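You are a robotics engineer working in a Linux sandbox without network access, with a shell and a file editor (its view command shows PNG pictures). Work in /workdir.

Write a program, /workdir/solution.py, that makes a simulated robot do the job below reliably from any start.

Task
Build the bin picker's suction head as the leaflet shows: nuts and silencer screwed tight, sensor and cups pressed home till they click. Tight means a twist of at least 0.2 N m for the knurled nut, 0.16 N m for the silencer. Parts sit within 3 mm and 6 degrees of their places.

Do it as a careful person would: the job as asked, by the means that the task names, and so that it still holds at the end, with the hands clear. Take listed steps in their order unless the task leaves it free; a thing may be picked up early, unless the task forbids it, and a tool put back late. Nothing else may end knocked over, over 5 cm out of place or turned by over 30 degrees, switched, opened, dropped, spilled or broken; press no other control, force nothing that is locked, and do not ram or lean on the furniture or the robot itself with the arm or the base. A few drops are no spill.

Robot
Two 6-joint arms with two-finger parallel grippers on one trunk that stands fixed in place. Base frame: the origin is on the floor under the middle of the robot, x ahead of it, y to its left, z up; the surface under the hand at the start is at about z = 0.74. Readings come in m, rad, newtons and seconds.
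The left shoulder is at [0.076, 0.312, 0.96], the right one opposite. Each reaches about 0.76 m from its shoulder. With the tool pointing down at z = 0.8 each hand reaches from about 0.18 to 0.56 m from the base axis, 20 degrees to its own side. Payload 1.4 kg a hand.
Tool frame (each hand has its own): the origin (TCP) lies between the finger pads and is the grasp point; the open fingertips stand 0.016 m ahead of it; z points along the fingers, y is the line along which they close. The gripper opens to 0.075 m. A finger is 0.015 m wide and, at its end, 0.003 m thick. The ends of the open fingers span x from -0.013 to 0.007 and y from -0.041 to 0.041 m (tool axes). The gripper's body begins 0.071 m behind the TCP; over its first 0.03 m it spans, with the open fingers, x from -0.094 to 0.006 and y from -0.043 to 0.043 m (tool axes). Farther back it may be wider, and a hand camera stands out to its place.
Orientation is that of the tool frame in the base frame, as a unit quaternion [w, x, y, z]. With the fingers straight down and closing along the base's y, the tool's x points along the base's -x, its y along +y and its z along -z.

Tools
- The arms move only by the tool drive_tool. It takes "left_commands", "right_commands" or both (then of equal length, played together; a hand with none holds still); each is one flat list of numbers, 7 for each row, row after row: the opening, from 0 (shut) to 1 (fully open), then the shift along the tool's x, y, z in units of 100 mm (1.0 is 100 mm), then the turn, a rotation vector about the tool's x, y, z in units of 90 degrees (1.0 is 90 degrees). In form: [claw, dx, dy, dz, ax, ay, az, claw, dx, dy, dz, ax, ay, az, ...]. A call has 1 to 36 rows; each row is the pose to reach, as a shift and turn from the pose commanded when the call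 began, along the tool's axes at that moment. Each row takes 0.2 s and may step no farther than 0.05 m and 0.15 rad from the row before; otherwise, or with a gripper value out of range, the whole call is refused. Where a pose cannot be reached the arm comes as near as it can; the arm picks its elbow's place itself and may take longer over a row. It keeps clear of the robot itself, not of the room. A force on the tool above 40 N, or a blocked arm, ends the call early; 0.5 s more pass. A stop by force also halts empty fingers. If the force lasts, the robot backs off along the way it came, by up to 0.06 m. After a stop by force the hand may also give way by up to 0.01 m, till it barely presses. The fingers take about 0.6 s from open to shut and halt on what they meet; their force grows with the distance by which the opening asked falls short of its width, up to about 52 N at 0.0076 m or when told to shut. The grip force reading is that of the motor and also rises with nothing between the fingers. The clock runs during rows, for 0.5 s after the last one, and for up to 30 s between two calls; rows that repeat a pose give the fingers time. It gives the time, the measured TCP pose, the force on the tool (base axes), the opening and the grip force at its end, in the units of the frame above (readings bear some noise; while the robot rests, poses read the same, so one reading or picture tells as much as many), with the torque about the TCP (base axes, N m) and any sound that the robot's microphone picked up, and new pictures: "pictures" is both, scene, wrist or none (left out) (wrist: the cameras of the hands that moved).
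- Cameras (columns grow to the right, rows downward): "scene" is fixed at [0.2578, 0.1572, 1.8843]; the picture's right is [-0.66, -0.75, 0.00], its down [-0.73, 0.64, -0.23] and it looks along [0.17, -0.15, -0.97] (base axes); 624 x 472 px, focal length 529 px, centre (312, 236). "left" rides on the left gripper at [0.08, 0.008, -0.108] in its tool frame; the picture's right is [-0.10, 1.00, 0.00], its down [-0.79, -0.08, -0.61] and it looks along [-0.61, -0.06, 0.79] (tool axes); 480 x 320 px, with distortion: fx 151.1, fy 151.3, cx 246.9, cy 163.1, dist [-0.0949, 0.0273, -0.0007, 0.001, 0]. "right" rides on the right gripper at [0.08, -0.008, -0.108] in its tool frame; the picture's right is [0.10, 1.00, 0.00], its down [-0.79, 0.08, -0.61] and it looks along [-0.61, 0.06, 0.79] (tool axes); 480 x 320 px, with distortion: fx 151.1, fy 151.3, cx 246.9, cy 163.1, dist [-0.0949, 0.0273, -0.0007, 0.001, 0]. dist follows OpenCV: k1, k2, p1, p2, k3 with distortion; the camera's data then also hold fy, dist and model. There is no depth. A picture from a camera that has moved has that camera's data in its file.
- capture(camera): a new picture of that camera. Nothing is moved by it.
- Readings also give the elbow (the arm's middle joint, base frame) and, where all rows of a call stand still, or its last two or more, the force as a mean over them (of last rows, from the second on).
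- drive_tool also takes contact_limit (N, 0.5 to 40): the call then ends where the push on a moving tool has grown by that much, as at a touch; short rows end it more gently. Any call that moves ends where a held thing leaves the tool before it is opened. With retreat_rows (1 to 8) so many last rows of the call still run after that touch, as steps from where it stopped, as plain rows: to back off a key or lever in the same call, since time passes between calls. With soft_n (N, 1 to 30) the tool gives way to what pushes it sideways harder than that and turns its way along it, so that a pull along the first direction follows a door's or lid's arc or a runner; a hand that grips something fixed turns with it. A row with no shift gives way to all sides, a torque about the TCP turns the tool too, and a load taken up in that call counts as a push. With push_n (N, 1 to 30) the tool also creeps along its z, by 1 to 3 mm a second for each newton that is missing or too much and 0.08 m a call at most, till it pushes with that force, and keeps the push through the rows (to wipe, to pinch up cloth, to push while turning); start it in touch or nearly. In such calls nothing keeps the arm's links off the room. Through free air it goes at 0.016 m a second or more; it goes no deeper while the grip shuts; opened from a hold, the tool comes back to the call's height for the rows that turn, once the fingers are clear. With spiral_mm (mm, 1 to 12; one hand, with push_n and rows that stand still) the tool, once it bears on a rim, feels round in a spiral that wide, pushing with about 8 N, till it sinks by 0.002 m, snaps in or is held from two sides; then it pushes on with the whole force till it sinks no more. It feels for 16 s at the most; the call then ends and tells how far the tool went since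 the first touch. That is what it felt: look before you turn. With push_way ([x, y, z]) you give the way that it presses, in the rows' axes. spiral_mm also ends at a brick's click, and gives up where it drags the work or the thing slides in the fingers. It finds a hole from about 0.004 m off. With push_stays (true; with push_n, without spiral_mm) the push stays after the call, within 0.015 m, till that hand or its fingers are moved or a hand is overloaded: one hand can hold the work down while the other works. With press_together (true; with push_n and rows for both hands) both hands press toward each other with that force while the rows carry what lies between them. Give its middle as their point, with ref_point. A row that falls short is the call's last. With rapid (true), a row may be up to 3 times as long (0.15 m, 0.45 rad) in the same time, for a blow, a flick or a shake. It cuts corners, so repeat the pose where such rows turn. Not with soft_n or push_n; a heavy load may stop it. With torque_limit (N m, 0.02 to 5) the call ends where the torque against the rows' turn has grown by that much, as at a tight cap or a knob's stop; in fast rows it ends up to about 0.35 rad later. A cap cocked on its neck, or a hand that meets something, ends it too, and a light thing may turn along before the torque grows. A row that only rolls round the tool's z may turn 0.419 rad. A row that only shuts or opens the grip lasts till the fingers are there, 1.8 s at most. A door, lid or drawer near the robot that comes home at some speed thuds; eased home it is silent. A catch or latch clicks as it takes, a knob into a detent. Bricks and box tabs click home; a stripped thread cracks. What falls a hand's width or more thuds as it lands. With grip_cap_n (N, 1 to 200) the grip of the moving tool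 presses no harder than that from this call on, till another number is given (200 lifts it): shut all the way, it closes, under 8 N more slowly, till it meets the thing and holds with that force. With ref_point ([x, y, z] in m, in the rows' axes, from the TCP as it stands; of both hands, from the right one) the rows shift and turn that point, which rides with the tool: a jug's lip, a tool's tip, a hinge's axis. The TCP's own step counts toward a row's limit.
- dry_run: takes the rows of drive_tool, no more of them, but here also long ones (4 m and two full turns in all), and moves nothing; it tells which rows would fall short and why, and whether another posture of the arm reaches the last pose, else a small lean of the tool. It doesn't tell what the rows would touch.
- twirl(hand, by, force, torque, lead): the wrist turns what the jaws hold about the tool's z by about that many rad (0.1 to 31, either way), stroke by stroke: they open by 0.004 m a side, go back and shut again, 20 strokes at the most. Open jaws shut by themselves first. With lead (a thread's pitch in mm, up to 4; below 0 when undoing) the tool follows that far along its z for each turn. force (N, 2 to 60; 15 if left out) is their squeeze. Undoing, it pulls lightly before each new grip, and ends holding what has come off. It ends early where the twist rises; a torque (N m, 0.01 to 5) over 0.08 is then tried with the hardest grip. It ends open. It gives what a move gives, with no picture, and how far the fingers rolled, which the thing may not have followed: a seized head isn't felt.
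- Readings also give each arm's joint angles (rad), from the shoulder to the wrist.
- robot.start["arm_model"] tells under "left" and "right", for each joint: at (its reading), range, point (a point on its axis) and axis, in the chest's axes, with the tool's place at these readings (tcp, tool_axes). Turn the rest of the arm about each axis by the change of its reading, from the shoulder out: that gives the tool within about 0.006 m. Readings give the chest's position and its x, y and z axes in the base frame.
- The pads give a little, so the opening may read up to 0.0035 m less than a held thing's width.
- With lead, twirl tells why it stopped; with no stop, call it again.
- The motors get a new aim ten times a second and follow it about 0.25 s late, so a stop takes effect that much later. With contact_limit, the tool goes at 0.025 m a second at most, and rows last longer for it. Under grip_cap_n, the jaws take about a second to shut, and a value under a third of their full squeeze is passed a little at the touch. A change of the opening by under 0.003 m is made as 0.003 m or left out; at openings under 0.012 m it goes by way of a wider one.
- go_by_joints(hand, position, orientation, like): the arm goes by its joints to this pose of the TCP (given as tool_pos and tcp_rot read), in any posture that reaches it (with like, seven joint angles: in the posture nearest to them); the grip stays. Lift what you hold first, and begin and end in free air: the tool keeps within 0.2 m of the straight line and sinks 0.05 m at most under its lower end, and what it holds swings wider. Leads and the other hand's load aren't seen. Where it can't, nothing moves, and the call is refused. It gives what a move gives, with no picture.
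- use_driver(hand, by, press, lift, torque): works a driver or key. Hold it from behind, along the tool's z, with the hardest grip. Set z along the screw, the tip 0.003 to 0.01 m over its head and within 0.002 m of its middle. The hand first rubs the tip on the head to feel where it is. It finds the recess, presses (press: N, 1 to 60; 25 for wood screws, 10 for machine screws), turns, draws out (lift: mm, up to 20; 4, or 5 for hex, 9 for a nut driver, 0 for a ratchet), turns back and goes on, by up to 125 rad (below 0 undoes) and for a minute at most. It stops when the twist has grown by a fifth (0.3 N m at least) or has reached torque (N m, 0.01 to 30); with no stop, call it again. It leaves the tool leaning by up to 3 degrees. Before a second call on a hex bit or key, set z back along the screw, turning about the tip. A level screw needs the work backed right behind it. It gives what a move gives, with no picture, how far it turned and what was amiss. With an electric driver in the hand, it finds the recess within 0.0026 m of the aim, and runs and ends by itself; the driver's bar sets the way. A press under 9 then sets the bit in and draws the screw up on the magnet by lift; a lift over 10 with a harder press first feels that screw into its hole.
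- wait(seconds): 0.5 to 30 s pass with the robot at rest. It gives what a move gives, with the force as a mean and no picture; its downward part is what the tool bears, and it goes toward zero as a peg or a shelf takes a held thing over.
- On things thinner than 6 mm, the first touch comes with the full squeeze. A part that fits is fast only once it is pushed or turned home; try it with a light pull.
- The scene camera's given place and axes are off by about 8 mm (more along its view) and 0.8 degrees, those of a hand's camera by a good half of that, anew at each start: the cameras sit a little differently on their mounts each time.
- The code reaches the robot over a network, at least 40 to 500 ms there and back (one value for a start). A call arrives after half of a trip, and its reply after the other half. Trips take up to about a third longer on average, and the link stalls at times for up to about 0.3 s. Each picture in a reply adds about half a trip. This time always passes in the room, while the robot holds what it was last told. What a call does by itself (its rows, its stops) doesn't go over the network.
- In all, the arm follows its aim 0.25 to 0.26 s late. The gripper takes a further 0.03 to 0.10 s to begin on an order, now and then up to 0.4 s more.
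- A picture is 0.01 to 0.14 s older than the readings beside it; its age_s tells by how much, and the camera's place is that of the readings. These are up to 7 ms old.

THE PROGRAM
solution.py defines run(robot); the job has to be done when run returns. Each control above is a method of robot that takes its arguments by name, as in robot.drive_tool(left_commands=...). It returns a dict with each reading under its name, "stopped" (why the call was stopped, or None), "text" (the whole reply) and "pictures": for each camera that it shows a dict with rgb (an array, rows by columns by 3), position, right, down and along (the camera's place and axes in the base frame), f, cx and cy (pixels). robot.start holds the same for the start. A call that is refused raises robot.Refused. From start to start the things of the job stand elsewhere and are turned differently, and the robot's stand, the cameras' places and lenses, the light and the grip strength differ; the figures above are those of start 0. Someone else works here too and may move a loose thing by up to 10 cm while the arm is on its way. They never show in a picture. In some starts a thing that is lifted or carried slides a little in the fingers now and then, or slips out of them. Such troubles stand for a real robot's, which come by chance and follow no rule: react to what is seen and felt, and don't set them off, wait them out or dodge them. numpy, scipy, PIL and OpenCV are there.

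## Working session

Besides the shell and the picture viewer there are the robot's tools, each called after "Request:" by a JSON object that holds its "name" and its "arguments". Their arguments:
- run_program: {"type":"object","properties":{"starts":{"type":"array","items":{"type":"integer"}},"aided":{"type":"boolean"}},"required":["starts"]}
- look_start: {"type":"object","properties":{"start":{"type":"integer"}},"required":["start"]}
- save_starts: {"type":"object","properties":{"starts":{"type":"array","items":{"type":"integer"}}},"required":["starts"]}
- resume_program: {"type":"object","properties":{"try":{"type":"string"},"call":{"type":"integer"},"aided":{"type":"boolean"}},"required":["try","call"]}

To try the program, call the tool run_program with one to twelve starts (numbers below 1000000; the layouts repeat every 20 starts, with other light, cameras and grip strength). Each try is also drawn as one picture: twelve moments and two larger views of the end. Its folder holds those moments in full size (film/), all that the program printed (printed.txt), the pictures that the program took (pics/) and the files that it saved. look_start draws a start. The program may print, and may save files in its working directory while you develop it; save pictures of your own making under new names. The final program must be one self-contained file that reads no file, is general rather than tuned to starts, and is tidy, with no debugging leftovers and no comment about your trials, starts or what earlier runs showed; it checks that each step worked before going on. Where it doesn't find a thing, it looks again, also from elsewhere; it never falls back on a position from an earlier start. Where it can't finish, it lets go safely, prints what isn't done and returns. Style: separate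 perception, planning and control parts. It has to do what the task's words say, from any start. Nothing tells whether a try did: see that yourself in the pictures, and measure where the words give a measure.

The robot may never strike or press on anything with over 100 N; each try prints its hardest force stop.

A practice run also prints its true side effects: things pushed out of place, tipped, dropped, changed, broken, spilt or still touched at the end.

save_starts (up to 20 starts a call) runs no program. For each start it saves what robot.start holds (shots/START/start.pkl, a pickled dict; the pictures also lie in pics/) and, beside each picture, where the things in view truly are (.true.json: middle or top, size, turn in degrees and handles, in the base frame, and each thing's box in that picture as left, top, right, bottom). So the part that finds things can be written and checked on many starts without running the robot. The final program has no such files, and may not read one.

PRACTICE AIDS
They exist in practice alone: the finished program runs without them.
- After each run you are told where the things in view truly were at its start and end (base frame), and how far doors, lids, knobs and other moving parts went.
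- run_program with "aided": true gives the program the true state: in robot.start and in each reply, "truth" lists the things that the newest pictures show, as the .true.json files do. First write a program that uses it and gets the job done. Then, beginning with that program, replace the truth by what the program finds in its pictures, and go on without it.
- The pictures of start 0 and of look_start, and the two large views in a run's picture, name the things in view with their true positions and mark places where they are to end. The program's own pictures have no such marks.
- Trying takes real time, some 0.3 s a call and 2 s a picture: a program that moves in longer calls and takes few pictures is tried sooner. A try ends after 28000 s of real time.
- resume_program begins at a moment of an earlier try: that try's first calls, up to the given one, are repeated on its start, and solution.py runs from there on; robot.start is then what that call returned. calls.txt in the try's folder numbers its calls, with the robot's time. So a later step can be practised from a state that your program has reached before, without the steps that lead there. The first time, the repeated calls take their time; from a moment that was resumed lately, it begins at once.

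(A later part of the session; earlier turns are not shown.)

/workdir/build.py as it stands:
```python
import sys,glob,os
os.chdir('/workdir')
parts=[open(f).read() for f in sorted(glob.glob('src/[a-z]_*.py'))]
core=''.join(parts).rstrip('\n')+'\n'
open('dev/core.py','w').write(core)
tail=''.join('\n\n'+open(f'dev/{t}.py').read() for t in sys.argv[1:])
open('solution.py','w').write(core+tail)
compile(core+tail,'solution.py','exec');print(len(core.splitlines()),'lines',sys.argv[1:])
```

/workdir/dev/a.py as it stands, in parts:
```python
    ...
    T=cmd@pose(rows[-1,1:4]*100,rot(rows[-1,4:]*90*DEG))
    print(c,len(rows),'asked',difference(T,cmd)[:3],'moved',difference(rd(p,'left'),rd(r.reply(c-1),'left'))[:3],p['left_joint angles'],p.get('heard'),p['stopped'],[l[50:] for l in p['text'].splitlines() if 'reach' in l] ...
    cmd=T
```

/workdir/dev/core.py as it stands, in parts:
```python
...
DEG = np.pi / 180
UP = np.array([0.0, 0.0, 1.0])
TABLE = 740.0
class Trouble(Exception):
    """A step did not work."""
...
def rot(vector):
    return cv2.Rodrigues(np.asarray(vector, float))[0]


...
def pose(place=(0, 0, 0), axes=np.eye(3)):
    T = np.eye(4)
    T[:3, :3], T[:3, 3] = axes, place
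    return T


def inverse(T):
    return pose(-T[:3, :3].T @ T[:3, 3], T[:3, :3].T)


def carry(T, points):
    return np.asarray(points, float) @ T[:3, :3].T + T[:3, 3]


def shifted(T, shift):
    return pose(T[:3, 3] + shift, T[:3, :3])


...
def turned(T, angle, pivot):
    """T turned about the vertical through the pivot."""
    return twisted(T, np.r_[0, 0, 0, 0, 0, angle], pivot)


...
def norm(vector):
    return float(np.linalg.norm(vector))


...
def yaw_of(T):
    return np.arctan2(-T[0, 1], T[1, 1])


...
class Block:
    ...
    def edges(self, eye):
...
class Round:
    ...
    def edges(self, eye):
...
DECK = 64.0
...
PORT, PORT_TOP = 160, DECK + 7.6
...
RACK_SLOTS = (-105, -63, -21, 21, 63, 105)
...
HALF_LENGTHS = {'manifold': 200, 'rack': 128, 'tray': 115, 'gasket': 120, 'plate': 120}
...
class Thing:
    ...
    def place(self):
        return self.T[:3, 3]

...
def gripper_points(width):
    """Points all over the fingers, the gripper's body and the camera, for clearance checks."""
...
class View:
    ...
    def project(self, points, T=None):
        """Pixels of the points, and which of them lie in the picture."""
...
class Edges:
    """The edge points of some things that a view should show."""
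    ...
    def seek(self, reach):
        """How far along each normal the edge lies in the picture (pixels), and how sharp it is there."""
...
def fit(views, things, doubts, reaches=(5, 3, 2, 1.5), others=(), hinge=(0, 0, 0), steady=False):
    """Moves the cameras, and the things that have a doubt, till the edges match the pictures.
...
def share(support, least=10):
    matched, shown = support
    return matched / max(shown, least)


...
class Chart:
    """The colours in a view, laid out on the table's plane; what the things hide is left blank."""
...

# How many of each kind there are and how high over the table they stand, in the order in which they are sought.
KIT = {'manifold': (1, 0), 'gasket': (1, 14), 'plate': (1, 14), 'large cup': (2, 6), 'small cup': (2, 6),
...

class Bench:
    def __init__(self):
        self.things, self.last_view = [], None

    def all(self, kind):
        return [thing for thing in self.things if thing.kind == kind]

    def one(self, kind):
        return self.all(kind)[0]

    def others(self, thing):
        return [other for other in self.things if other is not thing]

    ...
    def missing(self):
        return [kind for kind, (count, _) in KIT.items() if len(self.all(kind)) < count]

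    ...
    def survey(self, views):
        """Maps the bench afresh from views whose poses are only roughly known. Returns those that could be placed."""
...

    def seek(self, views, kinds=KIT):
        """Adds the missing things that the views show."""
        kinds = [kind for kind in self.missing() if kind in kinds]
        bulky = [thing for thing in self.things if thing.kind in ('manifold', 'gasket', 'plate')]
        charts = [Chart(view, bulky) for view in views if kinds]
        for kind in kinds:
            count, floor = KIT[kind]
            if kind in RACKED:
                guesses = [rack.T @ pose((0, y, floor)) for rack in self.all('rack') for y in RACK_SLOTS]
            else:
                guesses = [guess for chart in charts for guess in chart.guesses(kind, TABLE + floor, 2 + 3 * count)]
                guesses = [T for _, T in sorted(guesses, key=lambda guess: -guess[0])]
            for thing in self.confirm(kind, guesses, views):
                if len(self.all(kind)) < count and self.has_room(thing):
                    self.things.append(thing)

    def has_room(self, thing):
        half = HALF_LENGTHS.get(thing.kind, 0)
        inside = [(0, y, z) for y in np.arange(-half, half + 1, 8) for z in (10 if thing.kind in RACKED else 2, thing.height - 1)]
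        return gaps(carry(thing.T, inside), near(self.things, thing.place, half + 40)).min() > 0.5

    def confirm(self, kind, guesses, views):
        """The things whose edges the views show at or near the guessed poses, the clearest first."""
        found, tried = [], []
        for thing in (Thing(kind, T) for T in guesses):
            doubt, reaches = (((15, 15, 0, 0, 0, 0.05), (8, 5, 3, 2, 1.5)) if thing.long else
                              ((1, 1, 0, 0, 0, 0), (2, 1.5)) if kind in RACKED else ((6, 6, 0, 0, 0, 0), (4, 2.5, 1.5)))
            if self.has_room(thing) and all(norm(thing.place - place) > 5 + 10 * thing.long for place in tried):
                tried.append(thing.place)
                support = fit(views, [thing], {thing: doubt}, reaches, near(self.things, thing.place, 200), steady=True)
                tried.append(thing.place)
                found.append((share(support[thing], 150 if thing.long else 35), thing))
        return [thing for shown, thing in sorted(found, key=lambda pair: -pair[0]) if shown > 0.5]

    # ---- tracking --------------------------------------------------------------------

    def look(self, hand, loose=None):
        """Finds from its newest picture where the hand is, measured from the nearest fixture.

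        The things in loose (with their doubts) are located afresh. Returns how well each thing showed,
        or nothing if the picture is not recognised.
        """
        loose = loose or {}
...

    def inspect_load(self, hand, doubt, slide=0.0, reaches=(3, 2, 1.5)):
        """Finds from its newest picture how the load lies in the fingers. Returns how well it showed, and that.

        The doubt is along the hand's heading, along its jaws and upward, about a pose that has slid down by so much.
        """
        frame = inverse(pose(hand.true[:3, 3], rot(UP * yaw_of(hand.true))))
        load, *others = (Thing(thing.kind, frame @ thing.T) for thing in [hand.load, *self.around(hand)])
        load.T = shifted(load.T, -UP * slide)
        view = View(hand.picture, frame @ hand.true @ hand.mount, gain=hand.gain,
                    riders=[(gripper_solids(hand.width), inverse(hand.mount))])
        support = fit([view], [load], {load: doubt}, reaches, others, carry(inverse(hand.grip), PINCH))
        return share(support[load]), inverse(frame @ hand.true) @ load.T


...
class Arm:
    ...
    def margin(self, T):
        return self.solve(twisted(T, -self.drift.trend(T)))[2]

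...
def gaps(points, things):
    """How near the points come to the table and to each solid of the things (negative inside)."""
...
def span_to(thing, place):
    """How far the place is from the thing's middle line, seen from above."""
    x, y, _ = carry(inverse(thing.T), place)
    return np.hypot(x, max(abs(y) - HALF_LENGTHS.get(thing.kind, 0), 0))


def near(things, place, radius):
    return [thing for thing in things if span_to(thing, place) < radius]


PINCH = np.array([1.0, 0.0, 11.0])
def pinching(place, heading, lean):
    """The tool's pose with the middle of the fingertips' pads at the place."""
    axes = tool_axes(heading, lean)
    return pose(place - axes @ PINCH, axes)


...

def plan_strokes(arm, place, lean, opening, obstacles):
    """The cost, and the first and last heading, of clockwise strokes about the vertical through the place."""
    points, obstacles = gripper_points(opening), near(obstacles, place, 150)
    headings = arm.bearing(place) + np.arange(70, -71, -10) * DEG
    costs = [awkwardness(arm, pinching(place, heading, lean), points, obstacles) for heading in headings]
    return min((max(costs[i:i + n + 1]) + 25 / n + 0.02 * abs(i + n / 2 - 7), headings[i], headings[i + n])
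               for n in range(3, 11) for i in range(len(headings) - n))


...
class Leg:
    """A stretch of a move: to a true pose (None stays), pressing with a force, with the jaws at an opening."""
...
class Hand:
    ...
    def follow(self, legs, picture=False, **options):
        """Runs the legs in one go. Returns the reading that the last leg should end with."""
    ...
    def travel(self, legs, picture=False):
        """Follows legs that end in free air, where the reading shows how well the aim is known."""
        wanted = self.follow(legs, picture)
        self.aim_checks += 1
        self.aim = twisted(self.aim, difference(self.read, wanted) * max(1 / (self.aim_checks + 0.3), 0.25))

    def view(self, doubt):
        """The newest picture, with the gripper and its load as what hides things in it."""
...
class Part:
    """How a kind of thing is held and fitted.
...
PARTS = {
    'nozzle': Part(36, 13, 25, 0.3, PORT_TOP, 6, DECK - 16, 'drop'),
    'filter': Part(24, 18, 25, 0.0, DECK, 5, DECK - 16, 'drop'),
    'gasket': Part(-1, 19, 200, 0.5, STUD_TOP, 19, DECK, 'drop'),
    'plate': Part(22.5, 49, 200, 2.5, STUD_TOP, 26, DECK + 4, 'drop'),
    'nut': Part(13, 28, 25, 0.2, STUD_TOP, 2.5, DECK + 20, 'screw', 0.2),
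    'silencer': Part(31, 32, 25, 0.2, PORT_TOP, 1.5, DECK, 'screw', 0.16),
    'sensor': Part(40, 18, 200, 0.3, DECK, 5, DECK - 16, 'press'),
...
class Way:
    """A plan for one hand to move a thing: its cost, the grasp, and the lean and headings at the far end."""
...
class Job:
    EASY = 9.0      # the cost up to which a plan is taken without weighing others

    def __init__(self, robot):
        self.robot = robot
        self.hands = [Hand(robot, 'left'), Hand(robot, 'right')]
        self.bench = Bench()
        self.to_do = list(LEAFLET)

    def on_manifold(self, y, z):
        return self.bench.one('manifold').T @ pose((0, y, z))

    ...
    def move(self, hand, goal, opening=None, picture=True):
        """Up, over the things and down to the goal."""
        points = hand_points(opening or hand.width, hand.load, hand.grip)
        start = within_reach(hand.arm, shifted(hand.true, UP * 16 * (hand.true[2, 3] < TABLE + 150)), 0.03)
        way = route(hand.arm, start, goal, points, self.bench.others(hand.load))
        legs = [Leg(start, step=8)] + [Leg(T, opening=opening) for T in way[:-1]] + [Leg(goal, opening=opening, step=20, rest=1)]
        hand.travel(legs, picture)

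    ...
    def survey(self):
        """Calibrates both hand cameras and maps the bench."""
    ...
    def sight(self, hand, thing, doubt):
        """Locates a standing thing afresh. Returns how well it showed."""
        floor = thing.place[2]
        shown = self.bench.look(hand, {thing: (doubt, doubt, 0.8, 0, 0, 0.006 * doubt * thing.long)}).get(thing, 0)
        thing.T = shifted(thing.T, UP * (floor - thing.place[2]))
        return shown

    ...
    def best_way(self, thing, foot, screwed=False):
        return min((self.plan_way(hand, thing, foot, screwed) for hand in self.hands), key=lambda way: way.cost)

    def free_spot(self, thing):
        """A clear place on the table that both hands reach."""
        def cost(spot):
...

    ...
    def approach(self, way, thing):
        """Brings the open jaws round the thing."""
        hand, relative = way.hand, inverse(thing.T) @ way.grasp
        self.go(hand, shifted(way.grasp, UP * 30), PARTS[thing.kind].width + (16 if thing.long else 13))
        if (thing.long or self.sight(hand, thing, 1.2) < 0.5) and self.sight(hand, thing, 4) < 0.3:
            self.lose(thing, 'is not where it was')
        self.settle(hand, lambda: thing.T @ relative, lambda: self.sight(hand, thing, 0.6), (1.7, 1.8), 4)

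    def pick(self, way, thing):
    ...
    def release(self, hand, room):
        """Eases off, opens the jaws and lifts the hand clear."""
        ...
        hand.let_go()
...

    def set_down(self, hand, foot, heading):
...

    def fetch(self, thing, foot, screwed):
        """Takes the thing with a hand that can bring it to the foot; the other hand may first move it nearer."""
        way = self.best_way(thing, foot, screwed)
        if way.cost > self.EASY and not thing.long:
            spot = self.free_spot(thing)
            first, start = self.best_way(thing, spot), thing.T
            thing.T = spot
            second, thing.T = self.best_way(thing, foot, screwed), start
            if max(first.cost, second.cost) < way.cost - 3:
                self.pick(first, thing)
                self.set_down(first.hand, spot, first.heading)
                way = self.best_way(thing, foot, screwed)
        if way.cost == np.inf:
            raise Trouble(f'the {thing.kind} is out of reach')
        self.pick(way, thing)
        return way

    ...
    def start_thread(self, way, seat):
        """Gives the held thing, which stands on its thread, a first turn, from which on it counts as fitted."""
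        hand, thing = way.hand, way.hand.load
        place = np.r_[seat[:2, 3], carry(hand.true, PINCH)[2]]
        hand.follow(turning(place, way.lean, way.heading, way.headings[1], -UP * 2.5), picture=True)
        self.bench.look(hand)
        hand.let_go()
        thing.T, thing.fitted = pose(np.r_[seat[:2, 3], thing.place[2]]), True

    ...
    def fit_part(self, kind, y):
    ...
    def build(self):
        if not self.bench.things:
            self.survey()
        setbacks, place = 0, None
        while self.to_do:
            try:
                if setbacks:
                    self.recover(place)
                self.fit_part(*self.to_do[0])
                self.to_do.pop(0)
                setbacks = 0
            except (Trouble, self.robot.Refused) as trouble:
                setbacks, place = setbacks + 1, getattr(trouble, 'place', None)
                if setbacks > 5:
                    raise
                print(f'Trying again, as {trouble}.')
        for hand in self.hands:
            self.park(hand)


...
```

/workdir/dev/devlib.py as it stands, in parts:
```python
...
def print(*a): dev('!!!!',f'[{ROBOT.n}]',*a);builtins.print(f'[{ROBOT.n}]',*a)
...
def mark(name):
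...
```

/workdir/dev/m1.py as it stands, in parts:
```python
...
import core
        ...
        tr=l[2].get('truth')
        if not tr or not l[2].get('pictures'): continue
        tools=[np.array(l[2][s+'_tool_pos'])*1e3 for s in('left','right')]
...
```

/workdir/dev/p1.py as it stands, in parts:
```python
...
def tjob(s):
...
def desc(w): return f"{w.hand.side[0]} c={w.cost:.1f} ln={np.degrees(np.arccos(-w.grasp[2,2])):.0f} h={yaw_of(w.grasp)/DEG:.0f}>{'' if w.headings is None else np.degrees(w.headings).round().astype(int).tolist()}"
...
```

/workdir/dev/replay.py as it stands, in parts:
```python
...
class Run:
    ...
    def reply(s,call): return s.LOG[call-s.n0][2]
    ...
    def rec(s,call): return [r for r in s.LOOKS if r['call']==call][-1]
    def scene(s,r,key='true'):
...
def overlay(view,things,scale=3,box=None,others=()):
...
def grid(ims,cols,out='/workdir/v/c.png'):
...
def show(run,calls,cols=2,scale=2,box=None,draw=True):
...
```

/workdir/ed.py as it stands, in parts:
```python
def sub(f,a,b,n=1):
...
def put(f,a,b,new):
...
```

```bash
cd /workdir && sed -i "s/if not tr or not l\[2\].get('pictures'): continue/if not tr or not l[2].get('pictures') or 'left_tool_pos' not in l[2]: continue/" dev/m1.py && (cd dev; python3 m1.py | grep -v '\[\]$'); python3 - <<'E'
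from ed import *
# firmer grips on the hard parts
sub('g',"'nozzle': Part(36, 13, 25,","'nozzle': Part(36, 13, 200,")
sub('g',"'nut': Part(13, 28, 25,","'nut': Part(13, 28, 200,")
sub('g',"'silencer': Part(31, 32, 25,","'silencer': Part(31, 32, 200,")
sub('g',"""        legs = [Leg(start, step=8)] + [Leg(T, opening=opening) for T in way[:-1]] + [Leg(goal, opening=opening, step=20, rest=1)]
        hand.travel(legs, picture)""","""        legs = [Leg(T, opening=opening, step=25 if hand.load else 45) for T in way[:-1]]
        hand.travel([Leg(start, step=8), *legs, Leg(goal, opening=opening, step=20, rest=1)], picture)""")
sub('g',"way.headings[1], -UP * 2.5), picture=True)","way.headings[1], -UP * 2.5), picture=True, grip_cap_n=35)")
# finding
put('d',"# How many of each kind","class Bench",'''# How many of each kind there are and how high over the table they are kept, in the order in which they are sought.
KIT = {'manifold': (1, 0), 'gasket': (1, 14), 'plate': (1, 14), 'large cup': (2, 6), 'small cup': (2, 6),
       'rack': (1, 0), 'tray': (1, 0), 'sensor': (1, 4), 'nozzle': (1, 4), 'filter': (4, 4),
       'silencer': (1, 0), 'nut': (2, 0)}
RACKED = ('sensor', 'nozzle', 'filter')
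CUPS = ('large cup', 'small cup')


''')
put('d',"    def seek(self, views, kinds=KIT):","    # ---- tracking",'''    def seek(self, views, kinds=KIT):
        """Adds the missing things that the views show."""
        kinds = [kind for kind in self.missing() if kind in kinds]
        bulky = [thing for thing in self.things if thing.kind in ('manifold', 'gasket', 'plate')]
        charts = [Chart(view, bulky) for view in views if kinds]
        for kind in kinds:
            for guesses in self.guesses(kind, charts):
                for thing in self.confirm(kind, guesses, views):
                    if kind in self.missing() and self.has_room(thing):
                        self.things.append(thing)
                if kind not in self.missing():
                    break
        for cup in (thing for thing in self.things if thing.kind in CUPS and not thing.fitted):
            if any(span_to(tray, cup.place) > 30 for tray in self.all('tray')):
                cup.T = shifted(cup.T, UP * (TABLE - cup.place[2]))

    def guesses(self, kind, charts):
        """Lists of scores and poses: first for where such a thing is kept, then for the bare table."""
        count, floor = KIT[kind]
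        if kind in RACKED:
            yield [(0.6, rack.T @ pose((0, y, floor))) for rack in self.all('rack') for y in RACK_SLOTS]
        for floor in [0] if kind in RACKED else [floor, 0] if kind in ('gasket', 'plate') else [floor]:
            found = [guess for chart in charts for guess in chart.guesses(kind, TABLE + floor, 2 + 3 * count)]
            yield sorted(found, key=lambda guess: -guess[0])

    def has_room(self, thing):
        half = HALF_LENGTHS.get(thing.kind, 0)
        inside = [(0, y, z) for y in np.arange(-half, half + 1, 8) for z in (10 if thing.kind in RACKED else 2, thing.height - 1)]
        return gaps(carry(thing.T, inside), near(self.things, thing.place, half + 40)).min() > 0.5

    def confirm(self, kind, guesses, views):
        """The things whose colours and edges the views show at or near the guessed poses, the clearest first."""
        found, tried = [], []
        for score, T in guesses:
            thing, slotted = Thing(kind, T), kind in RACKED and T[2, 3] > TABLE + 2
            doubt, reaches = (((15, 15, 0, 0, 0, 0.05), (8, 5, 3, 2, 1.5)) if thing.long else
                              ((1, 1, 0, 0, 0, 0), (2, 1.5)) if slotted else ((6, 6, 0, 0, 0, 0), (4, 2.5, 1.5)))
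            if self.has_room(thing) and all(norm(thing.place - place) > 5 + 10 * thing.long for place in tried):
                tried.append(thing.place)
                support = fit(views, [thing], {thing: doubt}, reaches, near(self.things, thing.place, 200), steady=True)
                tried.append(thing.place)
                shown = share(support[thing], 150 if thing.long else 35)
                if shown > 0.5 and (thing.long or shown + score > 1.05):
                    found.append((shown + score, thing))
        return [thing for _, thing in sorted(found, key=lambda pair: -pair[0])]

''')
sub('d',"    def inspect_load(self","""    def hides(self, hand, thing):
        \"\"\"Whether other things keep the hand's camera from seeing this one.\"\"\"
        return len(Edges(hand.view((0,) * 6), [thing], self.others(thing)).points) < 10

    def inspect_load(self""")
sub('e',"def plan_strokes(",'''def plan_reach_over(arm, place, heading, opening, obstacles):
    """The cost and the tool's pose for pinching close behind an obstacle, at full stretch and with the pads' near edges."""
    points, obstacles, options = gripper_points(opening), near(obstacles, place, 150), []
    for lean in np.arange(10, 31) * DEG:
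        for beyond in range(10):
            T = pinching(place + rot(UP * heading)[:, 0] * beyond, heading, lean)
            tight = max(1 - gaps(carry(T, points), obstacles).min(), 0)
            options.append((beyond + 10 * tight ** 2 + 1000 * max(0.09 - arm.margin(T), 0), T))
    return min(options, key=lambda option: option[0])


def plan_strokes(''')
sub('g','''    EASY = 9.0      # the cost up to which a plan is taken without weighing others
''','''    EASY = 9.0      # the cost up to which a plan is taken without weighing others
    HARD = 120.0    # the cost beyond which it is not tried
''')
sub('g','''        """Locates a standing thing afresh. Returns how well it showed."""
        floor = thing.place[2]
''','''        """Locates a standing thing afresh. Returns how well it showed; one that is hidden is taken on trust."""
        if self.bench.hides(hand, thing):
            return float(bool(self.bench.look(hand)))
        floor = thing.place[2]
''')
sub('g','''        hand, relative = way.hand, inverse(thing.T) @ way.grasp
''','''        if way.cost > self.HARD:
            raise Trouble(f'the {thing.kind} is out of reach')
        hand, relative = way.hand, inverse(thing.T) @ way.grasp
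''')
sub('g','''        if way.cost == np.inf:
            raise Trouble(f'the {thing.kind} is out of reach')
''','')
sub('g',"    def fetch(self, thing, foot, screwed):",'''    def draw_out(self, thing, heading, foot):
        """Reaches over the manifold and slides the thing along the table to the foot."""
        hand, part = min(self.hands, key=lambda hand: norm(hand.arm.base - thing.place)), PARTS[thing.kind]
        plan = plan_reach_over(hand.arm, thing.place + UP * part.pinch, heading, part.width + 13, self.bench.others(thing))
        self.pick(Way(hand, *plan), thing)
        hand.follow([Leg(shifted(hand.true, foot[:3, 3] + UP * 2 - thing.place), step=5, rest=1)], picture=True)
        self.bench.look(hand)
        thing.T = shifted(thing.T, UP * (TABLE - thing.place[2]))
        self.release(hand, 10)

    def clear_behind(self):
        """Brings out what stands behind the manifold, before more parts on it bar the way."""
        manifold = self.bench.one('manifold').T
        across = manifold if manifold[0, 0] > 0 else turned(manifold, np.pi, manifold[:3, 3])
        for thing in [thing for thing in self.bench.things if not (thing.long or thing.fitted)]:
            x, y, _ = carry(inverse(across), thing.place)
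            if x > 0 and abs(y) < 192:
                spot = self.free_spot(thing)
                way = self.best_way(thing, spot)
                if way.cost < self.HARD / 3:
                    self.pick(way, thing)
                    self.set_down(way.hand, spot, way.heading)
                else:
                    self.draw_out(thing, yaw_of(across), across @ pose((x, np.copysign(205, y), 0)))

    def fetch(self, thing, foot, screwed):''')
sub('g',"                self.fit_part(*self.to_do[0])","                self.clear_behind()\n                self.fit_part(*self.to_do[0])")
E
python3 build.py devlib; cd dev; export OMP_NUM_THREADS=1 OPENBLAS_NUM_THREADS=1; cat > p3.py <<'E'
from p1 import *
job=tjob(5);b=job.bench
nut=max(b.all('nut'),key=lambda t:t.place[0]);arm=job.hands[0].arm;sil=b.one('silencer')
print(desc(job.best_way(nut,job.free_spot(nut))),desc(job.best_way(sil,job.free_spot(sil))))
c,T=plan_reach_over(arm,nut.place+UP*13,0,41,b.others(nut));print(c,carry(T,PINCH),np.degrees(np.arccos(-T[2,2])),round(arm.margin(T),2),round(arm.margin(shifted(T,UP*30)),2),np.sort(gaps(carry(shifted(T,(0,48,2)),gripper_points(38)),b.others(nut)))[:3])
for k,y in(('nozzle',PORT),('gasket',0),('plate',0)): b.one(k).T=job.on_manifold(y,PARTS[k].seat)
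seat=job.on_manifold(104,DECK+20)
for y in (250,255,260):
    nut.T=pose((608,y,740));print(y,desc(job.best_way(nut,seat,True)),desc(job.best_way(nut,job.free_spot(nut))))
E
python3 p3.py
```

```text
026_start8 [(5, 'knurled nut', [447, -12, 754], 114, 150), (5, 'silencer', [419, -30, 758], 13, 154)]
1600 lines ['devlib']
l c=147.9 ln=21 h=0>[-41] r c=3.5 ln=36 h=-33>[41]
16.212486752399677 [617.0 207.0 753.0] 19.999999999999993 0.14 0.09 [0.6 4.0 8.2]
250 l c=7.4 ln=24 h=35>[24, -56] l c=3.7 ln=21 h=35>[-41]
255 l c=5.8 ln=24 h=35>[24, -56] l c=2.6 ln=24 h=35>[-41]
260 l c=5.2 ln=24 h=36>[24, -56] l c=2.0 ln=24 h=36>[-41]
```

```bash
cd /workdir && python3 - <<'E'
from ed import *
sub('g',"if x > 0 and abs(y) < 192:","if x > 25 and abs(y) < 192:")
E
cat > dev/x16.py <<'E'
def exp(robot):
    job=Job(robot);job.survey();mark('clear');job.clear_behind()
E
python3 build.py devlib x16
```

```text
1600 lines ['devlib', 'x16']
```

Request:
{"name": "run_program", "arguments": {"starts": [5,25,45,65], "aided": true}}

```text
start 5: the program ran to its end; ended at 139 s after 31 calls; force stops 0; side effects: none; picture: runs/029_start5/film.png
truly, at the start (base frame, m): filter cartridge middle [0.476, -0.18, 0.757], turned -90.0 degrees; filter cartridge middle [0.476, -0.264, 0.757], turned -90.0 degrees; filter cartridge middle [0.476, -0.306, 0.757], turned -90.0 degrees; filter cartridge middle [0.476, -0.39, 0.757], turned -90.0 degrees; ejector nozzle middle [0.476, -0.222, 0.764], turned -90.0 degrees; gasket middle [0.581, -0.305, 0.756], turned -90.0 degrees; cup plate middle [0.581, 0.405, 0.769], turned -90.0 degrees; knurled nut middle [0.416, 0.11, 0.748], turned -90.0 degrees; knurled nut middle [0.608, 0.207, 0.748], turned -110.0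 degrees; silencer middle [0.61, -0.136, 0.758], turned -76.0 degrees; proximity sensor middle [0.476, -0.348, 0.766], turned -90.0 degrees; large suction cup middle [0.476, 0.478, 0.763], turned -90.0 degrees; small suction cup middle [0.476, 0.416, 0.763], turned -90.0 degrees; small suction cup middle [0.476, 0.292, 0.763], turned -90.0 degrees; large suction cup middle [0.476, 0.354, 0.763], turned -90.0 degrees
truly, at the end (base frame, m): filter cartridge middle [0.476, -0.18, 0.757], turned -90.0 degrees; filter cartridge middle [0.476, -0.264, 0.757], turned -90.0 degrees; filter cartridge middle [0.476, -0.306, 0.757], turned -90.0 degrees; filter cartridge middle [0.476, -0.39, 0.757], turned -90.0 degrees; ejector nozzle middle [0.476, -0.222, 0.764], turned -90.0 degrees; gasket middle [0.581, -0.305, 0.756], turned -90.0 degrees; cup plate middle [0.581, 0.405, 0.769], turned -90.0 degrees; knurled nut middle [0.416, 0.11, 0.748], turned -90.0 degrees; knurled nut middle [0.608, 0.207, 0.748], turned -110.0 degrees; silencer middle [0.61, -0.136, 0.758], turned -76.0 degrees; proximity sensor middle [0.476, -0.348, 0.766], turned -90.0 degrees; large suction cup middle [0.476, 0.478, 0.763], turned -90.0 degrees; small suction cup middle [0.476, 0.416, 0.763], turned -90.0 degrees; small suction cup middle [0.476, 0.292, 0.763], turned -90.0 degrees; large suction cup middle [0.476, 0.354, 0.763], turned -90.0 degrees
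Traceback (most recent call last):
  File "solution.py", line 1696, in run
    try: globals().get('exp',_run)(robot)
         ~~~~~~~~~~~~~~~~~~~~~~~~~^^^^^^^
  File "solution.py", line 1721, in exp
    job=Job(robot);job.survey();mark('clear');job.clear_behind()
                   ~~~~~~~~~~^^
  File "solution.py", line 1716, in survey
    _survey(self);dev('SURVEY',self.bench.one('manifold').place,f"{yaw_of(self.bench.one('manifold').T)/DEG:.1f}",*[f'{t.kind}{(r[1]-r[0])[:2]}' for t in self.bench.things for r in [true_of(ROBOT,t)] if r])
    ~~~~~~~^^^^^^
  File "solution.py", line 1244, in survey
    self.search()
    ~~~~~~~~~~~^^
  File "solution.py", line 1264, in search
    raise Trouble(f"the {' and the '.join(self.bench.missing())} cannot be found")
core.Trouble: the nut cannot be found

start 25: the program ran to its end; ended at 96 s after 25 calls; force stops 0; side effects: none; picture: runs/029_start25/film.png
truly, at the start (base frame, m): filter cartridge middle [0.476, -0.18, 0.757], turned -90.0 degrees; filter cartridge middle [0.476, -0.264, 0.757], turned -90.0 degrees; filter cartridge middle [0.476, -0.306, 0.757], turned -90.0 degrees; filter cartridge middle [0.476, -0.39, 0.757], turned -90.0 degrees; ejector nozzle middle [0.476, -0.222, 0.764], turned -90.0 degrees; gasket middle [0.581, -0.305, 0.756], turned -90.0 degrees; cup plate middle [0.581, 0.405, 0.769], turned -90.0 degrees; knurled nut middle [0.416, 0.11, 0.748], turned -90.0 degrees; knurled nut middle [0.608, 0.207, 0.748], turned -110.0 degrees; silencer middle [0.61, -0.136, 0.758], turned -76.0 degrees; proximity sensor middle [0.476, -0.348, 0.766], turned -90.0 degrees; large suction cup middle [0.476, 0.478, 0.763], turned -90.0 degrees; small suction cup middle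 [0.476, 0.416, 0.763], turned -90.0 degrees; small suction cup middle [0.476, 0.292, 0.763], turned -90.0 degrees; large suction cup middle [0.476, 0.354, 0.763], turned -90.0 degrees
truly, at the end (base frame, m): filter cartridge middle [0.476, -0.18, 0.757], turned -90.0 degrees; filter cartridge middle [0.476, -0.264, 0.757], turned -90.0 degrees; filter cartridge middle [0.476, -0.306, 0.757], turned -90.0 degrees; filter cartridge middle [0.476, -0.39, 0.757], turned -90.0 degrees; ejector nozzle middle [0.476, -0.222, 0.764], turned -90.0 degrees; gasket middle [0.581, -0.305, 0.756], turned -90.0 degrees; cup plate middle [0.581, 0.405, 0.769], turned -90.0 degrees; knurled nut middle [0.416, 0.11, 0.748], turned -90.0 degrees; knurled nut middle [0.613, 0.254, 0.748], turned -109.0 degrees; silencer middle [0.4, 0.0, 0.758], turned -20.0 degrees; proximity sensor middle [0.476, -0.348, 0.766], turned -90.0 degrees; large suction cup middle [0.476, 0.478, 0.763], turned -90.0 degrees; small suction cup middle [0.476, 0.292, 0.763], turned -90.0 degrees; large suction cup middle [0.476, 0.354, 0.763], turned -90.0 degrees; notepad middle [0.801, 0.52, 0.744], turned -82.0 degrees; leaflet middle [0.859, 0.001, 0.873], turned -87.0 degrees

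start 45: the program ran to its end; ended at 130 s after 31 calls; force stops 0; side effects: none; picture: runs/029_start45/film.png
truly, at the start (base frame, m): filter cartridge middle [0.476, -0.18, 0.757], turned -90.0 degrees; filter cartridge middle [0.476, -0.264, 0.757], turned -90.0 degrees; filter cartridge middle [0.476, -0.306, 0.757], turned -90.0 degrees; filter cartridge middle [0.476, -0.39, 0.757], turned -90.0 degrees; ejector nozzle middle [0.476, -0.222, 0.764], turned -90.0 degrees; gasket middle [0.581, -0.305, 0.756], turned -90.0 degrees; cup plate middle [0.581, 0.405, 0.769], turned -90.0 degrees; knurled nut middle [0.416, 0.11, 0.748], turned -90.0 degrees; knurled nut middle [0.608, 0.207, 0.748], turned -110.0 degrees; silencer middle [0.611, -0.136, 0.758], turned -76.0 degrees; proximity sensor middle [0.476, -0.348, 0.766], turned -90.0 degrees; large suction cup middle [0.476, 0.478, 0.763], turned -90.0 degrees; small suction cup middle [0.476, 0.416, 0.763], turned -90.0 degrees; small suction cup middle [0.476, 0.292, 0.763], turned -90.0 degrees; large suction cup middle [0.476, 0.354, 0.763], turned -90.0 degrees
truly, at the end (base frame, m): filter cartridge middle [0.476, -0.18, 0.757], turned -90.0 degrees; filter cartridge middle [0.476, -0.264, 0.757], turned -90.0 degrees; filter cartridge middle [0.476, -0.306, 0.757], turned -90.0 degrees; filter cartridge middle [0.476, -0.39, 0.757], turned -90.0 degrees; ejector nozzle middle [0.476, -0.222, 0.764], turned -90.0 degrees; gasket middle [0.581, -0.305, 0.756], turned -90.0 degrees; cup plate middle [0.581, 0.405, 0.769], turned -90.0 degrees; knurled nut middle [0.416, 0.11, 0.748], turned -90.0 degrees; knurled nut middle [0.608, 0.207, 0.748], turned -110.0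 degrees; silencer middle [0.611, -0.136, 0.758], turned -76.0 degrees; proximity sensor middle [0.476, -0.348, 0.766], turned -90.0 degrees; large suction cup middle [0.476, 0.478, 0.763], turned -90.0 degrees; small suction cup middle [0.476, 0.416, 0.763], turned -90.0 degrees; small suction cup middle [0.476, 0.292, 0.763], turned -90.0 degrees; large suction cup middle [0.476, 0.354, 0.763], turned -90.0 degrees
Traceback (most recent call last):
  File "solution.py", line 1696, in run
    try: globals().get('exp',_run)(robot)
         ~~~~~~~~~~~~~~~~~~~~~~~~~^^^^^^^
  File "solution.py", line 1721, in exp
    job=Job(robot);job.survey();mark('clear');job.clear_behind()
                   ~~~~~~~~~~^^
  File "solution.py", line 1716, in survey
    _survey(self);dev('SURVEY',self.bench.one('manifold').place,f"{yaw_of(self.bench.one('manifold').T)/DEG:.1f}",*[f'{t.kind}{(r[1]-r[0])[:2]}' for t in self.bench.things for r in [true_of(ROBOT,t)] if r])
    ~~~~~~~^^^^^^
  File "solution.py", line 1244, in survey
    self.search()
    ~~~~~~~~~~~^^
  File "solution.py", line 1264, in search
    raise Trouble(f"the {' and the '.join(self.bench.missing())} cannot be found")
core.Trouble: the nut cannot be found

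start 65: the program ran to its end; ended at 132 s after 31 calls; force stops 0; side effects: none; picture: runs/029_start65/film.png
truly, at the start (base frame, m): filter cartridge middle [0.476, -0.18, 0.757], turned -90.0 degrees; filter cartridge middle [0.476, -0.264, 0.757], turned -90.0 degrees; filter cartridge middle [0.476, -0.306, 0.757], turned -90.0 degrees; filter cartridge middle [0.476, -0.39, 0.757], turned -90.0 degrees; ejector nozzle middle [0.476, -0.222, 0.764], turned -90.0 degrees; gasket middle [0.581, -0.305, 0.756], turned -90.0 degrees; cup plate middle [0.581, 0.405, 0.769], turned -90.0 degrees; knurled nut middle [0.416, 0.11, 0.748], turned -90.0 degrees; knurled nut middle [0.608, 0.207, 0.748], turned -110.0 degrees; silencer middle [0.61, -0.136, 0.758], turned -76.0 degrees; proximity sensor middle [0.476, -0.348, 0.766], turned -90.0 degrees; large suction cup middle [0.476, 0.478, 0.763], turned -90.0 degrees; small suction cup middle [0.476, 0.416, 0.763], turned -90.0 degrees; small suction cup middle [0.476, 0.292, 0.763], turned -90.0 degrees; large suction cup middle [0.476, 0.354, 0.763], turned -90.0 degrees
truly, at the end (base frame, m): filter cartridge middle [0.476, -0.18, 0.757], turned -90.0 degrees; filter cartridge middle [0.476, -0.264, 0.757], turned -90.0 degrees; filter cartridge middle [0.476, -0.306, 0.757], turned -90.0 degrees; filter cartridge middle [0.476, -0.39, 0.757], turned -90.0 degrees; ejector nozzle middle [0.476, -0.222, 0.764], turned -90.0 degrees; gasket middle [0.581, -0.305, 0.756], turned -90.0 degrees; cup plate middle [0.581, 0.405, 0.769], turned -90.0 degrees; knurled nut middle [0.416, 0.11, 0.748], turned -90.0 degrees; knurled nut middle [0.608, 0.207, 0.748], turned -110.0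 degrees; silencer middle [0.61, -0.136, 0.758], turned -76.0 degrees; proximity sensor middle [0.476, -0.348, 0.766], turned -90.0 degrees; large suction cup middle [0.476, 0.478, 0.763], turned -90.0 degrees; small suction cup middle [0.476, 0.416, 0.763], turned -90.0 degrees; small suction cup middle [0.476, 0.292, 0.763], turned -90.0 degrees; large suction cup middle [0.476, 0.354, 0.763], turned -90.0 degrees
Traceback (most recent call last):
  File "solution.py", line 1696, in run
    try: globals().get('exp',_run)(robot)
         ~~~~~~~~~~~~~~~~~~~~~~~~~^^^^^^^
  File "solution.py", line 1721, in exp
    job=Job(robot);job.survey();mark('clear');job.clear_behind()
                   ~~~~~~~~~~^^
  File "solution.py", line 1716, in survey
    _survey(self);dev('SURVEY',self.bench.one('manifold').place,f"{yaw_of(self.bench.one('manifold').T)/DEG:.1f}",*[f'{t.kind}{(r[1]-r[0])[:2]}' for t in self.bench.things for r in [true_of(ROBOT,t)] if r])
    ~~~~~~~^^^^^^
  File "solution.py", line 1244, in survey
    self.search()
    ~~~~~~~~~~~^^
  File "solution.py", line 1264, in search
    raise Trouble(f"the {' and the '.join(self.bench.missing())} cannot be found")
core.Trouble: the nut cannot be found
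```

```bash
cd /workdir && sed -n 1,22p runs/029_start5/dev.txt | cut -c1-150; grep -A22 "clear" runs/029_start25/dev.txt | cut -c1-210 | tail -14; cd dev; cat > s8.py <<'E'
from replay import *
ims=[]
for s in (5,25,45,65):
    run=Run(f'029_start{s}');r=run.LOOKS[0];b,h,l=run.scene(r);v=h.view((0,)*6)
    G=b.one('manifold').T@inverse(pose((565.5,49.5,740)));t=Thing('nut',G@pose((608,207,740)))
    c=Chart(v,[x for x in b.things if x.kind in('manifold','gasket','plate')]);g=c.guesses('nut',TABLE,8)
    sup=fit([v],[t],{t:(6,6,0,0,0,0)},(4,2.5,1.5),near(b.things,t.place,200),steady=True)[t]
    print(s,r['call'],sup,[(round(float(a),2),T[:2,3]) for a,T in g])
    p=v.project(carry(t.T,[(0,0,8)]))[0][0];x,y=int(479-p[0]),int(319-p[1]);box=(x-50,y-40,x+50,y+40)
    ims+=[overlay(v,[],4,box),overlay(v,b.things+[t],4,box)]
grid(ims,4)
E
python3 s8.py
```

```text
[5] l move w=74.9 F=[0.5 0.7 0.4] Mz=0.00 off=[0.3 1.1 0.4] [0.1 0.4 0.2]
[8] r move w=74.9 F=[1.3 0.5 0.2] Mz=0.00 off=[-1.7 0.1 0.6] [-0.1 0.2 -0.1]
[9] l move q=0.89 sur=[2.7 -0.4 0.6]  w=74.9 F=[-1.6 0.3 0.0] Mz=0.03 off=[3.8 -0.2 0.7] [-0.6 1.4 -0.3]
[10] l move w=74.9 F=[-0.3 1.4 0.1] Mz=0.00 off=[0.0 -0.7 2.2] [-0.2 -0.1 -0.1]
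[11] r move q=0.77 sur=[-0.4 0.0 -1.1]  w=74.9 F=[-1.7 0.9 -1.0] Mz=-0.01 off=[-1.3 -0.2 -0.6] [-0.1 0.8 0.1]
[12] r move w=74.9 F=[-0.9 0.6 -0.9] Mz=-0.01 off=[-1.8 1.3 -0.6] [0.2 0.0 0.2]
[13] l move q=0.92 sur=[1.0 0.8 -0.0]  w=74.9 F=[-1.3 0.2 -1.2] Mz=0.00 off=[0.7 0.4 2.8] [-0.4 -0.2 -0.5]
[14] l move w=74.9 F=[0.0 -0.1 1.2] Mz=0.02 off=[-1.5 0.1 -0.6] [0.2 0.1 0.4]
[15] r move q=0.85 sur=[-2.4 1.3 -0.2]  w=74.9 F=[-2.2 0.2 -1.1] Mz=-0.01 off=[-3.4 0.5 0.8] [0.2 -0.4 0.1]
[16] r move w=74.9 F=[0.7 0.2 0.1] Mz=0.01 off=[0.8 0.2 -2.6] [0.0 -0.0 -0.2]
[17] l move q=0.90 sur=[2.2 -2.3 0.8]  w=74.9 F=[-1.1 -0.3 -0.4] Mz=0.02 off=[3.7 -2.4 -0.2] [-0.1 0.6 -0.4]
[18] l move w=74.9 F=[-1.0 -0.4 -0.1] Mz=0.05 off=[-2.7 -0.3 0.5] [0.2 0.3 -0.1]
[19] r move q=0.93 sur=[0.2 1.8 0.4]  w=74.9 F=[-8.1 1.2 -3.0] Mz=-0.02 off=[1.6 1.6 2.0] [0.1 0.0 -0.0]
[20] r move w=74.9 F=[0.1 -0.4 1.0] Mz=0.01 off=[0.1 -1.4 -2.2] [-0.2 0.1 0.1]
[21] l move q=0.92 sur=[-1.6 0.3 -0.3]  w=74.9 F=[-2.3 1.3 -0.8] Mz=-0.01 off=[-0.9 0.5 2.1] [0.3 -0.9 0.3]
[22] l move w=74.9 F=[1.2 0.4 2.2] Mz=0.01 off=[0.8 -0.4 0.3] [0.3 0.1 0.2]
[23] r move q=0.89 sur=[0.2 0.0 0.3]  w=74.9 F=[-2.3 -0.6 -1.4] Mz=0.00 off=[-0.7 -0.2 0.3] [0.1 0.2 -0.0]
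[24] r move w=74.9 F=[0.2 -0.4 -0.7] Mz=-0.03 off=[-2.7 0.3 -1.2] [0.0 0.1 0.1]
[25] l move q=0.93 sur=[0.9 0.0 -0.5]  w=74.9 F=[1.4 -1.5 0.0] Mz=0.01 off=[-1.5 2.0 -0.3] [-0.3 -0.7 -0.0]
[26] l move w=74.9 F=[0.0 -0.5 0.2] Mz=0.02 off=[0.3 0.0 1.6] [-0.1 0.1 -0.1]
[27] r move q=0.93 sur=[1.3 -2.2 -0.0]  w=74.9 F=[-1.7 -0.2 -0.6] Mz=0.00 off=[3.0 -3.2 0.6] [0.1 -0.6 0.0]
[28] r move w=74.9 F=[0.5 0.1 0.8] Mz=0.03 off=[-0.8 -0.3 -1.1] [-0.1 0.1 0.1]
      load q=0.85 moved=[-0.1 0.2 0.9] [0.1 -0.1 -0.0] foot=[399.0 -5.6 757.9] rv=[-0.0 0.3 54.6] e-t=[0.2 0.3 -0.3]
[15] r settle q=0.90 sur=[-1.6 -0.8 0.4]  w=30.8 F=[-1.2 -1.0 1.1] Mz=-0.01 off=[-0.2 -1.0 1.0] [-0.1 0.1 0.2] TRUE=[401   0 764] 1/-20 e-t=[-2.1 -0.1 0.7]
      load q=0.85 moved=[-0.1 0.1 -0.0] [0.1 -0.1 0.0] foot=[399.6 -0.9 746.9] rv=[-0.0 0.1 55.2] e-t=[-2.1 -0.0 0.7]
[16] r set_down w=30.8 F=[0.2 -1.1 3.7] Mz=0.01 off=[-0.6 -1.3 0.3] [-0.3 0.2 0.2]
[17] r release q=1.00 sur=[-1.1 -1.3 -0.6] silencer:1.00 w=50.7 F=[2.9 2.0 -2.8] Mz=0.01 off=[-0.5 -0.6 1.1] [0.1 0.0 0.5] TRUE=[400   0 758] 0/-20 e-t=[-1.2 -0.5 -0.2]
---- pick nut [605.3 208.3 740.0] l c=9.0 ln=17 h=1>
[18] r move w=50.7 F=[0.7 -0.9 0.4] Mz=0.04 off=[-0.9 -0.0 -0.1] [-0.2 0.0 -0.0]
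[19] l move q=0.94 sur=[-11.2 1.7 -7.7]  w=40.9 F=[-13.3 2.5 0.0] Mz=-0.08 off=[-8.0 0.5 -5.8] [0.2 1.2 -0.1]
[20] l settle q=0.88 sur=[5.2 0.7 12.1]  w=40.9 F=[13.7 -2.1 -2.4] Mz=0.03 off=[5.1 0.1 6.8] [-0.2 -1.3 0.2]
[21] l settle q=0.89 sur=[0.9 0.7 1.1]  w=40.9 F=[-8.3 2.1 -0.2] Mz=-0.02 off=[-0.7 1.1 2.1] [0.1 0.1 -0.1]
[22] l settle q=0.88 sur=[-2.8 0.2 -1.2]  w=40.9 F=[9.8 -1.5 -1.4] Mz=0.01 off=[0.4 -0.1 -1.2] [-0.1 -0.5 -0.0]
[23] l pick q=0.88 sur=[1.1 -0.4 1.4]  w=25.5 F=[-4.9 1.1 0.3] Mz=0.00
[24] l draw_out q=0.88 sur=[6.7 -2.0 2.7]  w=25.5 F=[2.6 -0.6 -0.7] Mz=0.03 off=[4.3 -0.6 1.7] [-0.1 0.2 0.3] TRUE=[614 254 758] 0/-109 e-t=[-3.2 -0.7 -6.6]
######## end call 25 t=96 cpu=26 real=153
5 9 (18, 32) [(0.5, array([412.9, 103.4])), (0.36, array([673.4, 412.5])), (0.31, array([607.6, 206.4])), (0.26, array([667.7, 435.4])), (0.21, array([607.6, 283.7])), (0.21, array([679.1, 152.0])), (0.2, array([450.2, 63.3])), (0.16, array([504.5, 280.9]))]
25 9 (21, 29) [(0.92, array([415.4, 103.4])), (0.49, array([610.1, 206.4])), (0.37, array([670.2, 412.6])), (0.27, array([667.4, 441.2])), (0.24, array([607.2, 283.8])), (0.2, array([690.3, 146.3])), (0.2, array([458.3, 57.5])), (0.17, array([515.6, -22.6]))]
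45 9 (15, 30) [(0.38, array([673.3, 412.2])), (0.32, array([472.8, -192.2])), (0.31, array([415.5, 105.7])), (0.23, array([607.4, 206.0])), (0.21, array([607.4, 283.3])), (0.21, array([441.3, 77.1])), (0.2, array([670.4, 163.0])), (0.18, array([670.4, 435.2]))]
65 9 (21, 30) [(0.52, array([415.8, 106.3])), (0.39, array([670.5, 412.5])), (0.31, array([607.5, 206.5])), (0.27, array([667.6, 435.4])), (0.21, array([447.3, 46.2])), (0.2, array([690.5, 132.1])), (0.17, array([484.5, 272.3])), (0.13, array([212.6, 332.4]))]
```

View /workdir/v/c.png

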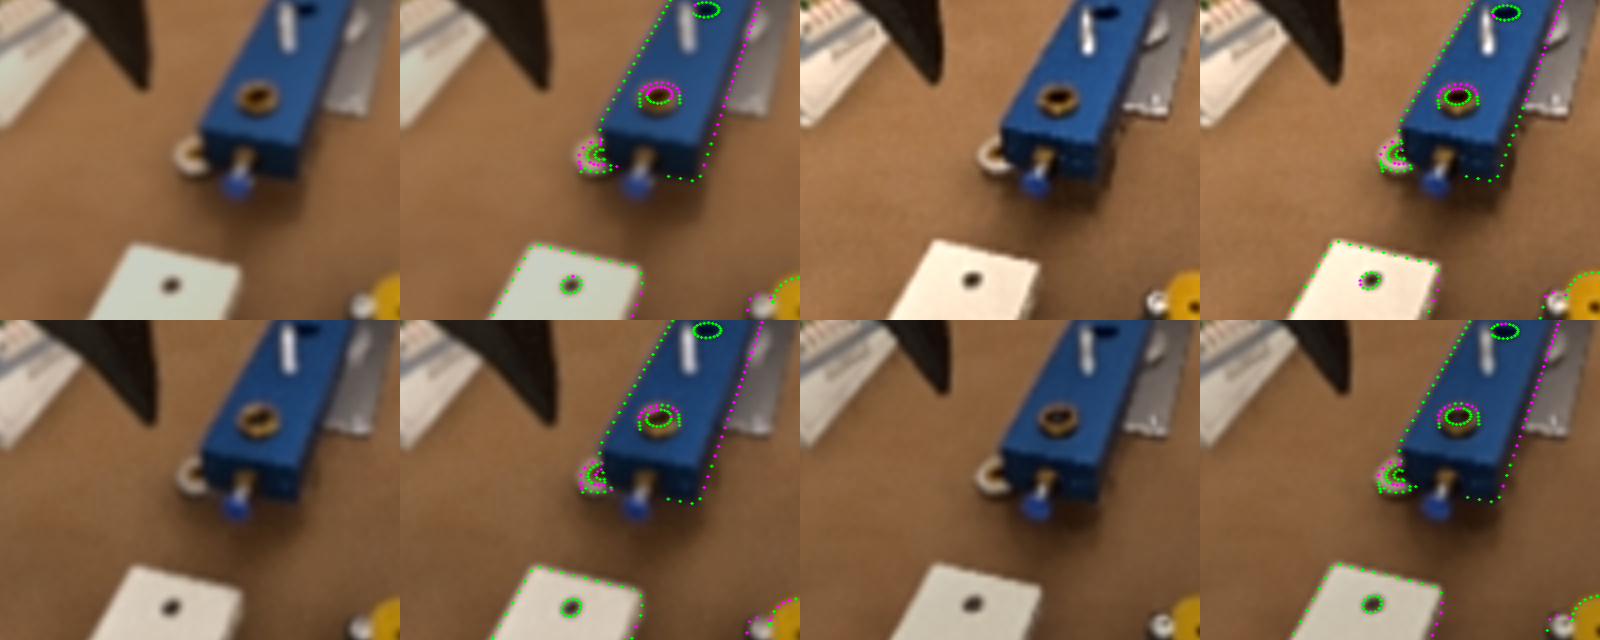

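```bash
cd /workdir/dev; python3 replay.py 029_start25 2 2 "(40,40,440,320)" 19 20 22 24; python3 - <<'E'
from replay import *
r=Run('029_start25')
for c in range(19,26): p=r.reply(c);print(c,np.array(p['left_tool_pos'])*1e3,[round(x,3) for x in p['left_joint angles']],r.rec(c)['true'][:3,3])
E
```

```text
19 [621.8 205.2 805.5] [0.152, 1.251, 0.0, 0.548, 0.97, 1.571, 0.199] [604.0 208.9 788.0]
20 [630.9 206.5 777.0] [0.147, 1.339, 0.0, 0.489, 0.932, 1.571, 0.199] [617.1 208.5 770.6]
21 [624.4 205.6 771.7] [0.15, 1.34, 0.0, 0.503, 0.942, 1.571, 0.195] [611.3 209.4 765.9]
22 [628.4 203.9 769.9] [0.152, 1.365, 0.0, 0.464, 0.946, 1.571, 0.199] [612.4 208.2 762.6]
23 [627.9 204.0 774.2] [0.152, 1.344, 0.0, 0.489, 0.941, 1.571, 0.199] [613.6 207.8 768.1]
24 [624.9 256.1 778.1] [0.061, 1.237, 0.0, 0.689, 0.843, 1.545, 0.119] [617.4 254.7 771.8]Traceback (most recent call last):
  File "<stdin>", line 3, in <module>
  File "/workdir/dev/replay.py", line 17, in rec
    def rec(s,call): return [r for r in s.LOOKS if r['call']==call][-1]
                            ~~~~~~~~~~~~~~~~~~~~~~~~~~~~~~~~~~~~~~~^^^^
IndexError: list index out of range
```

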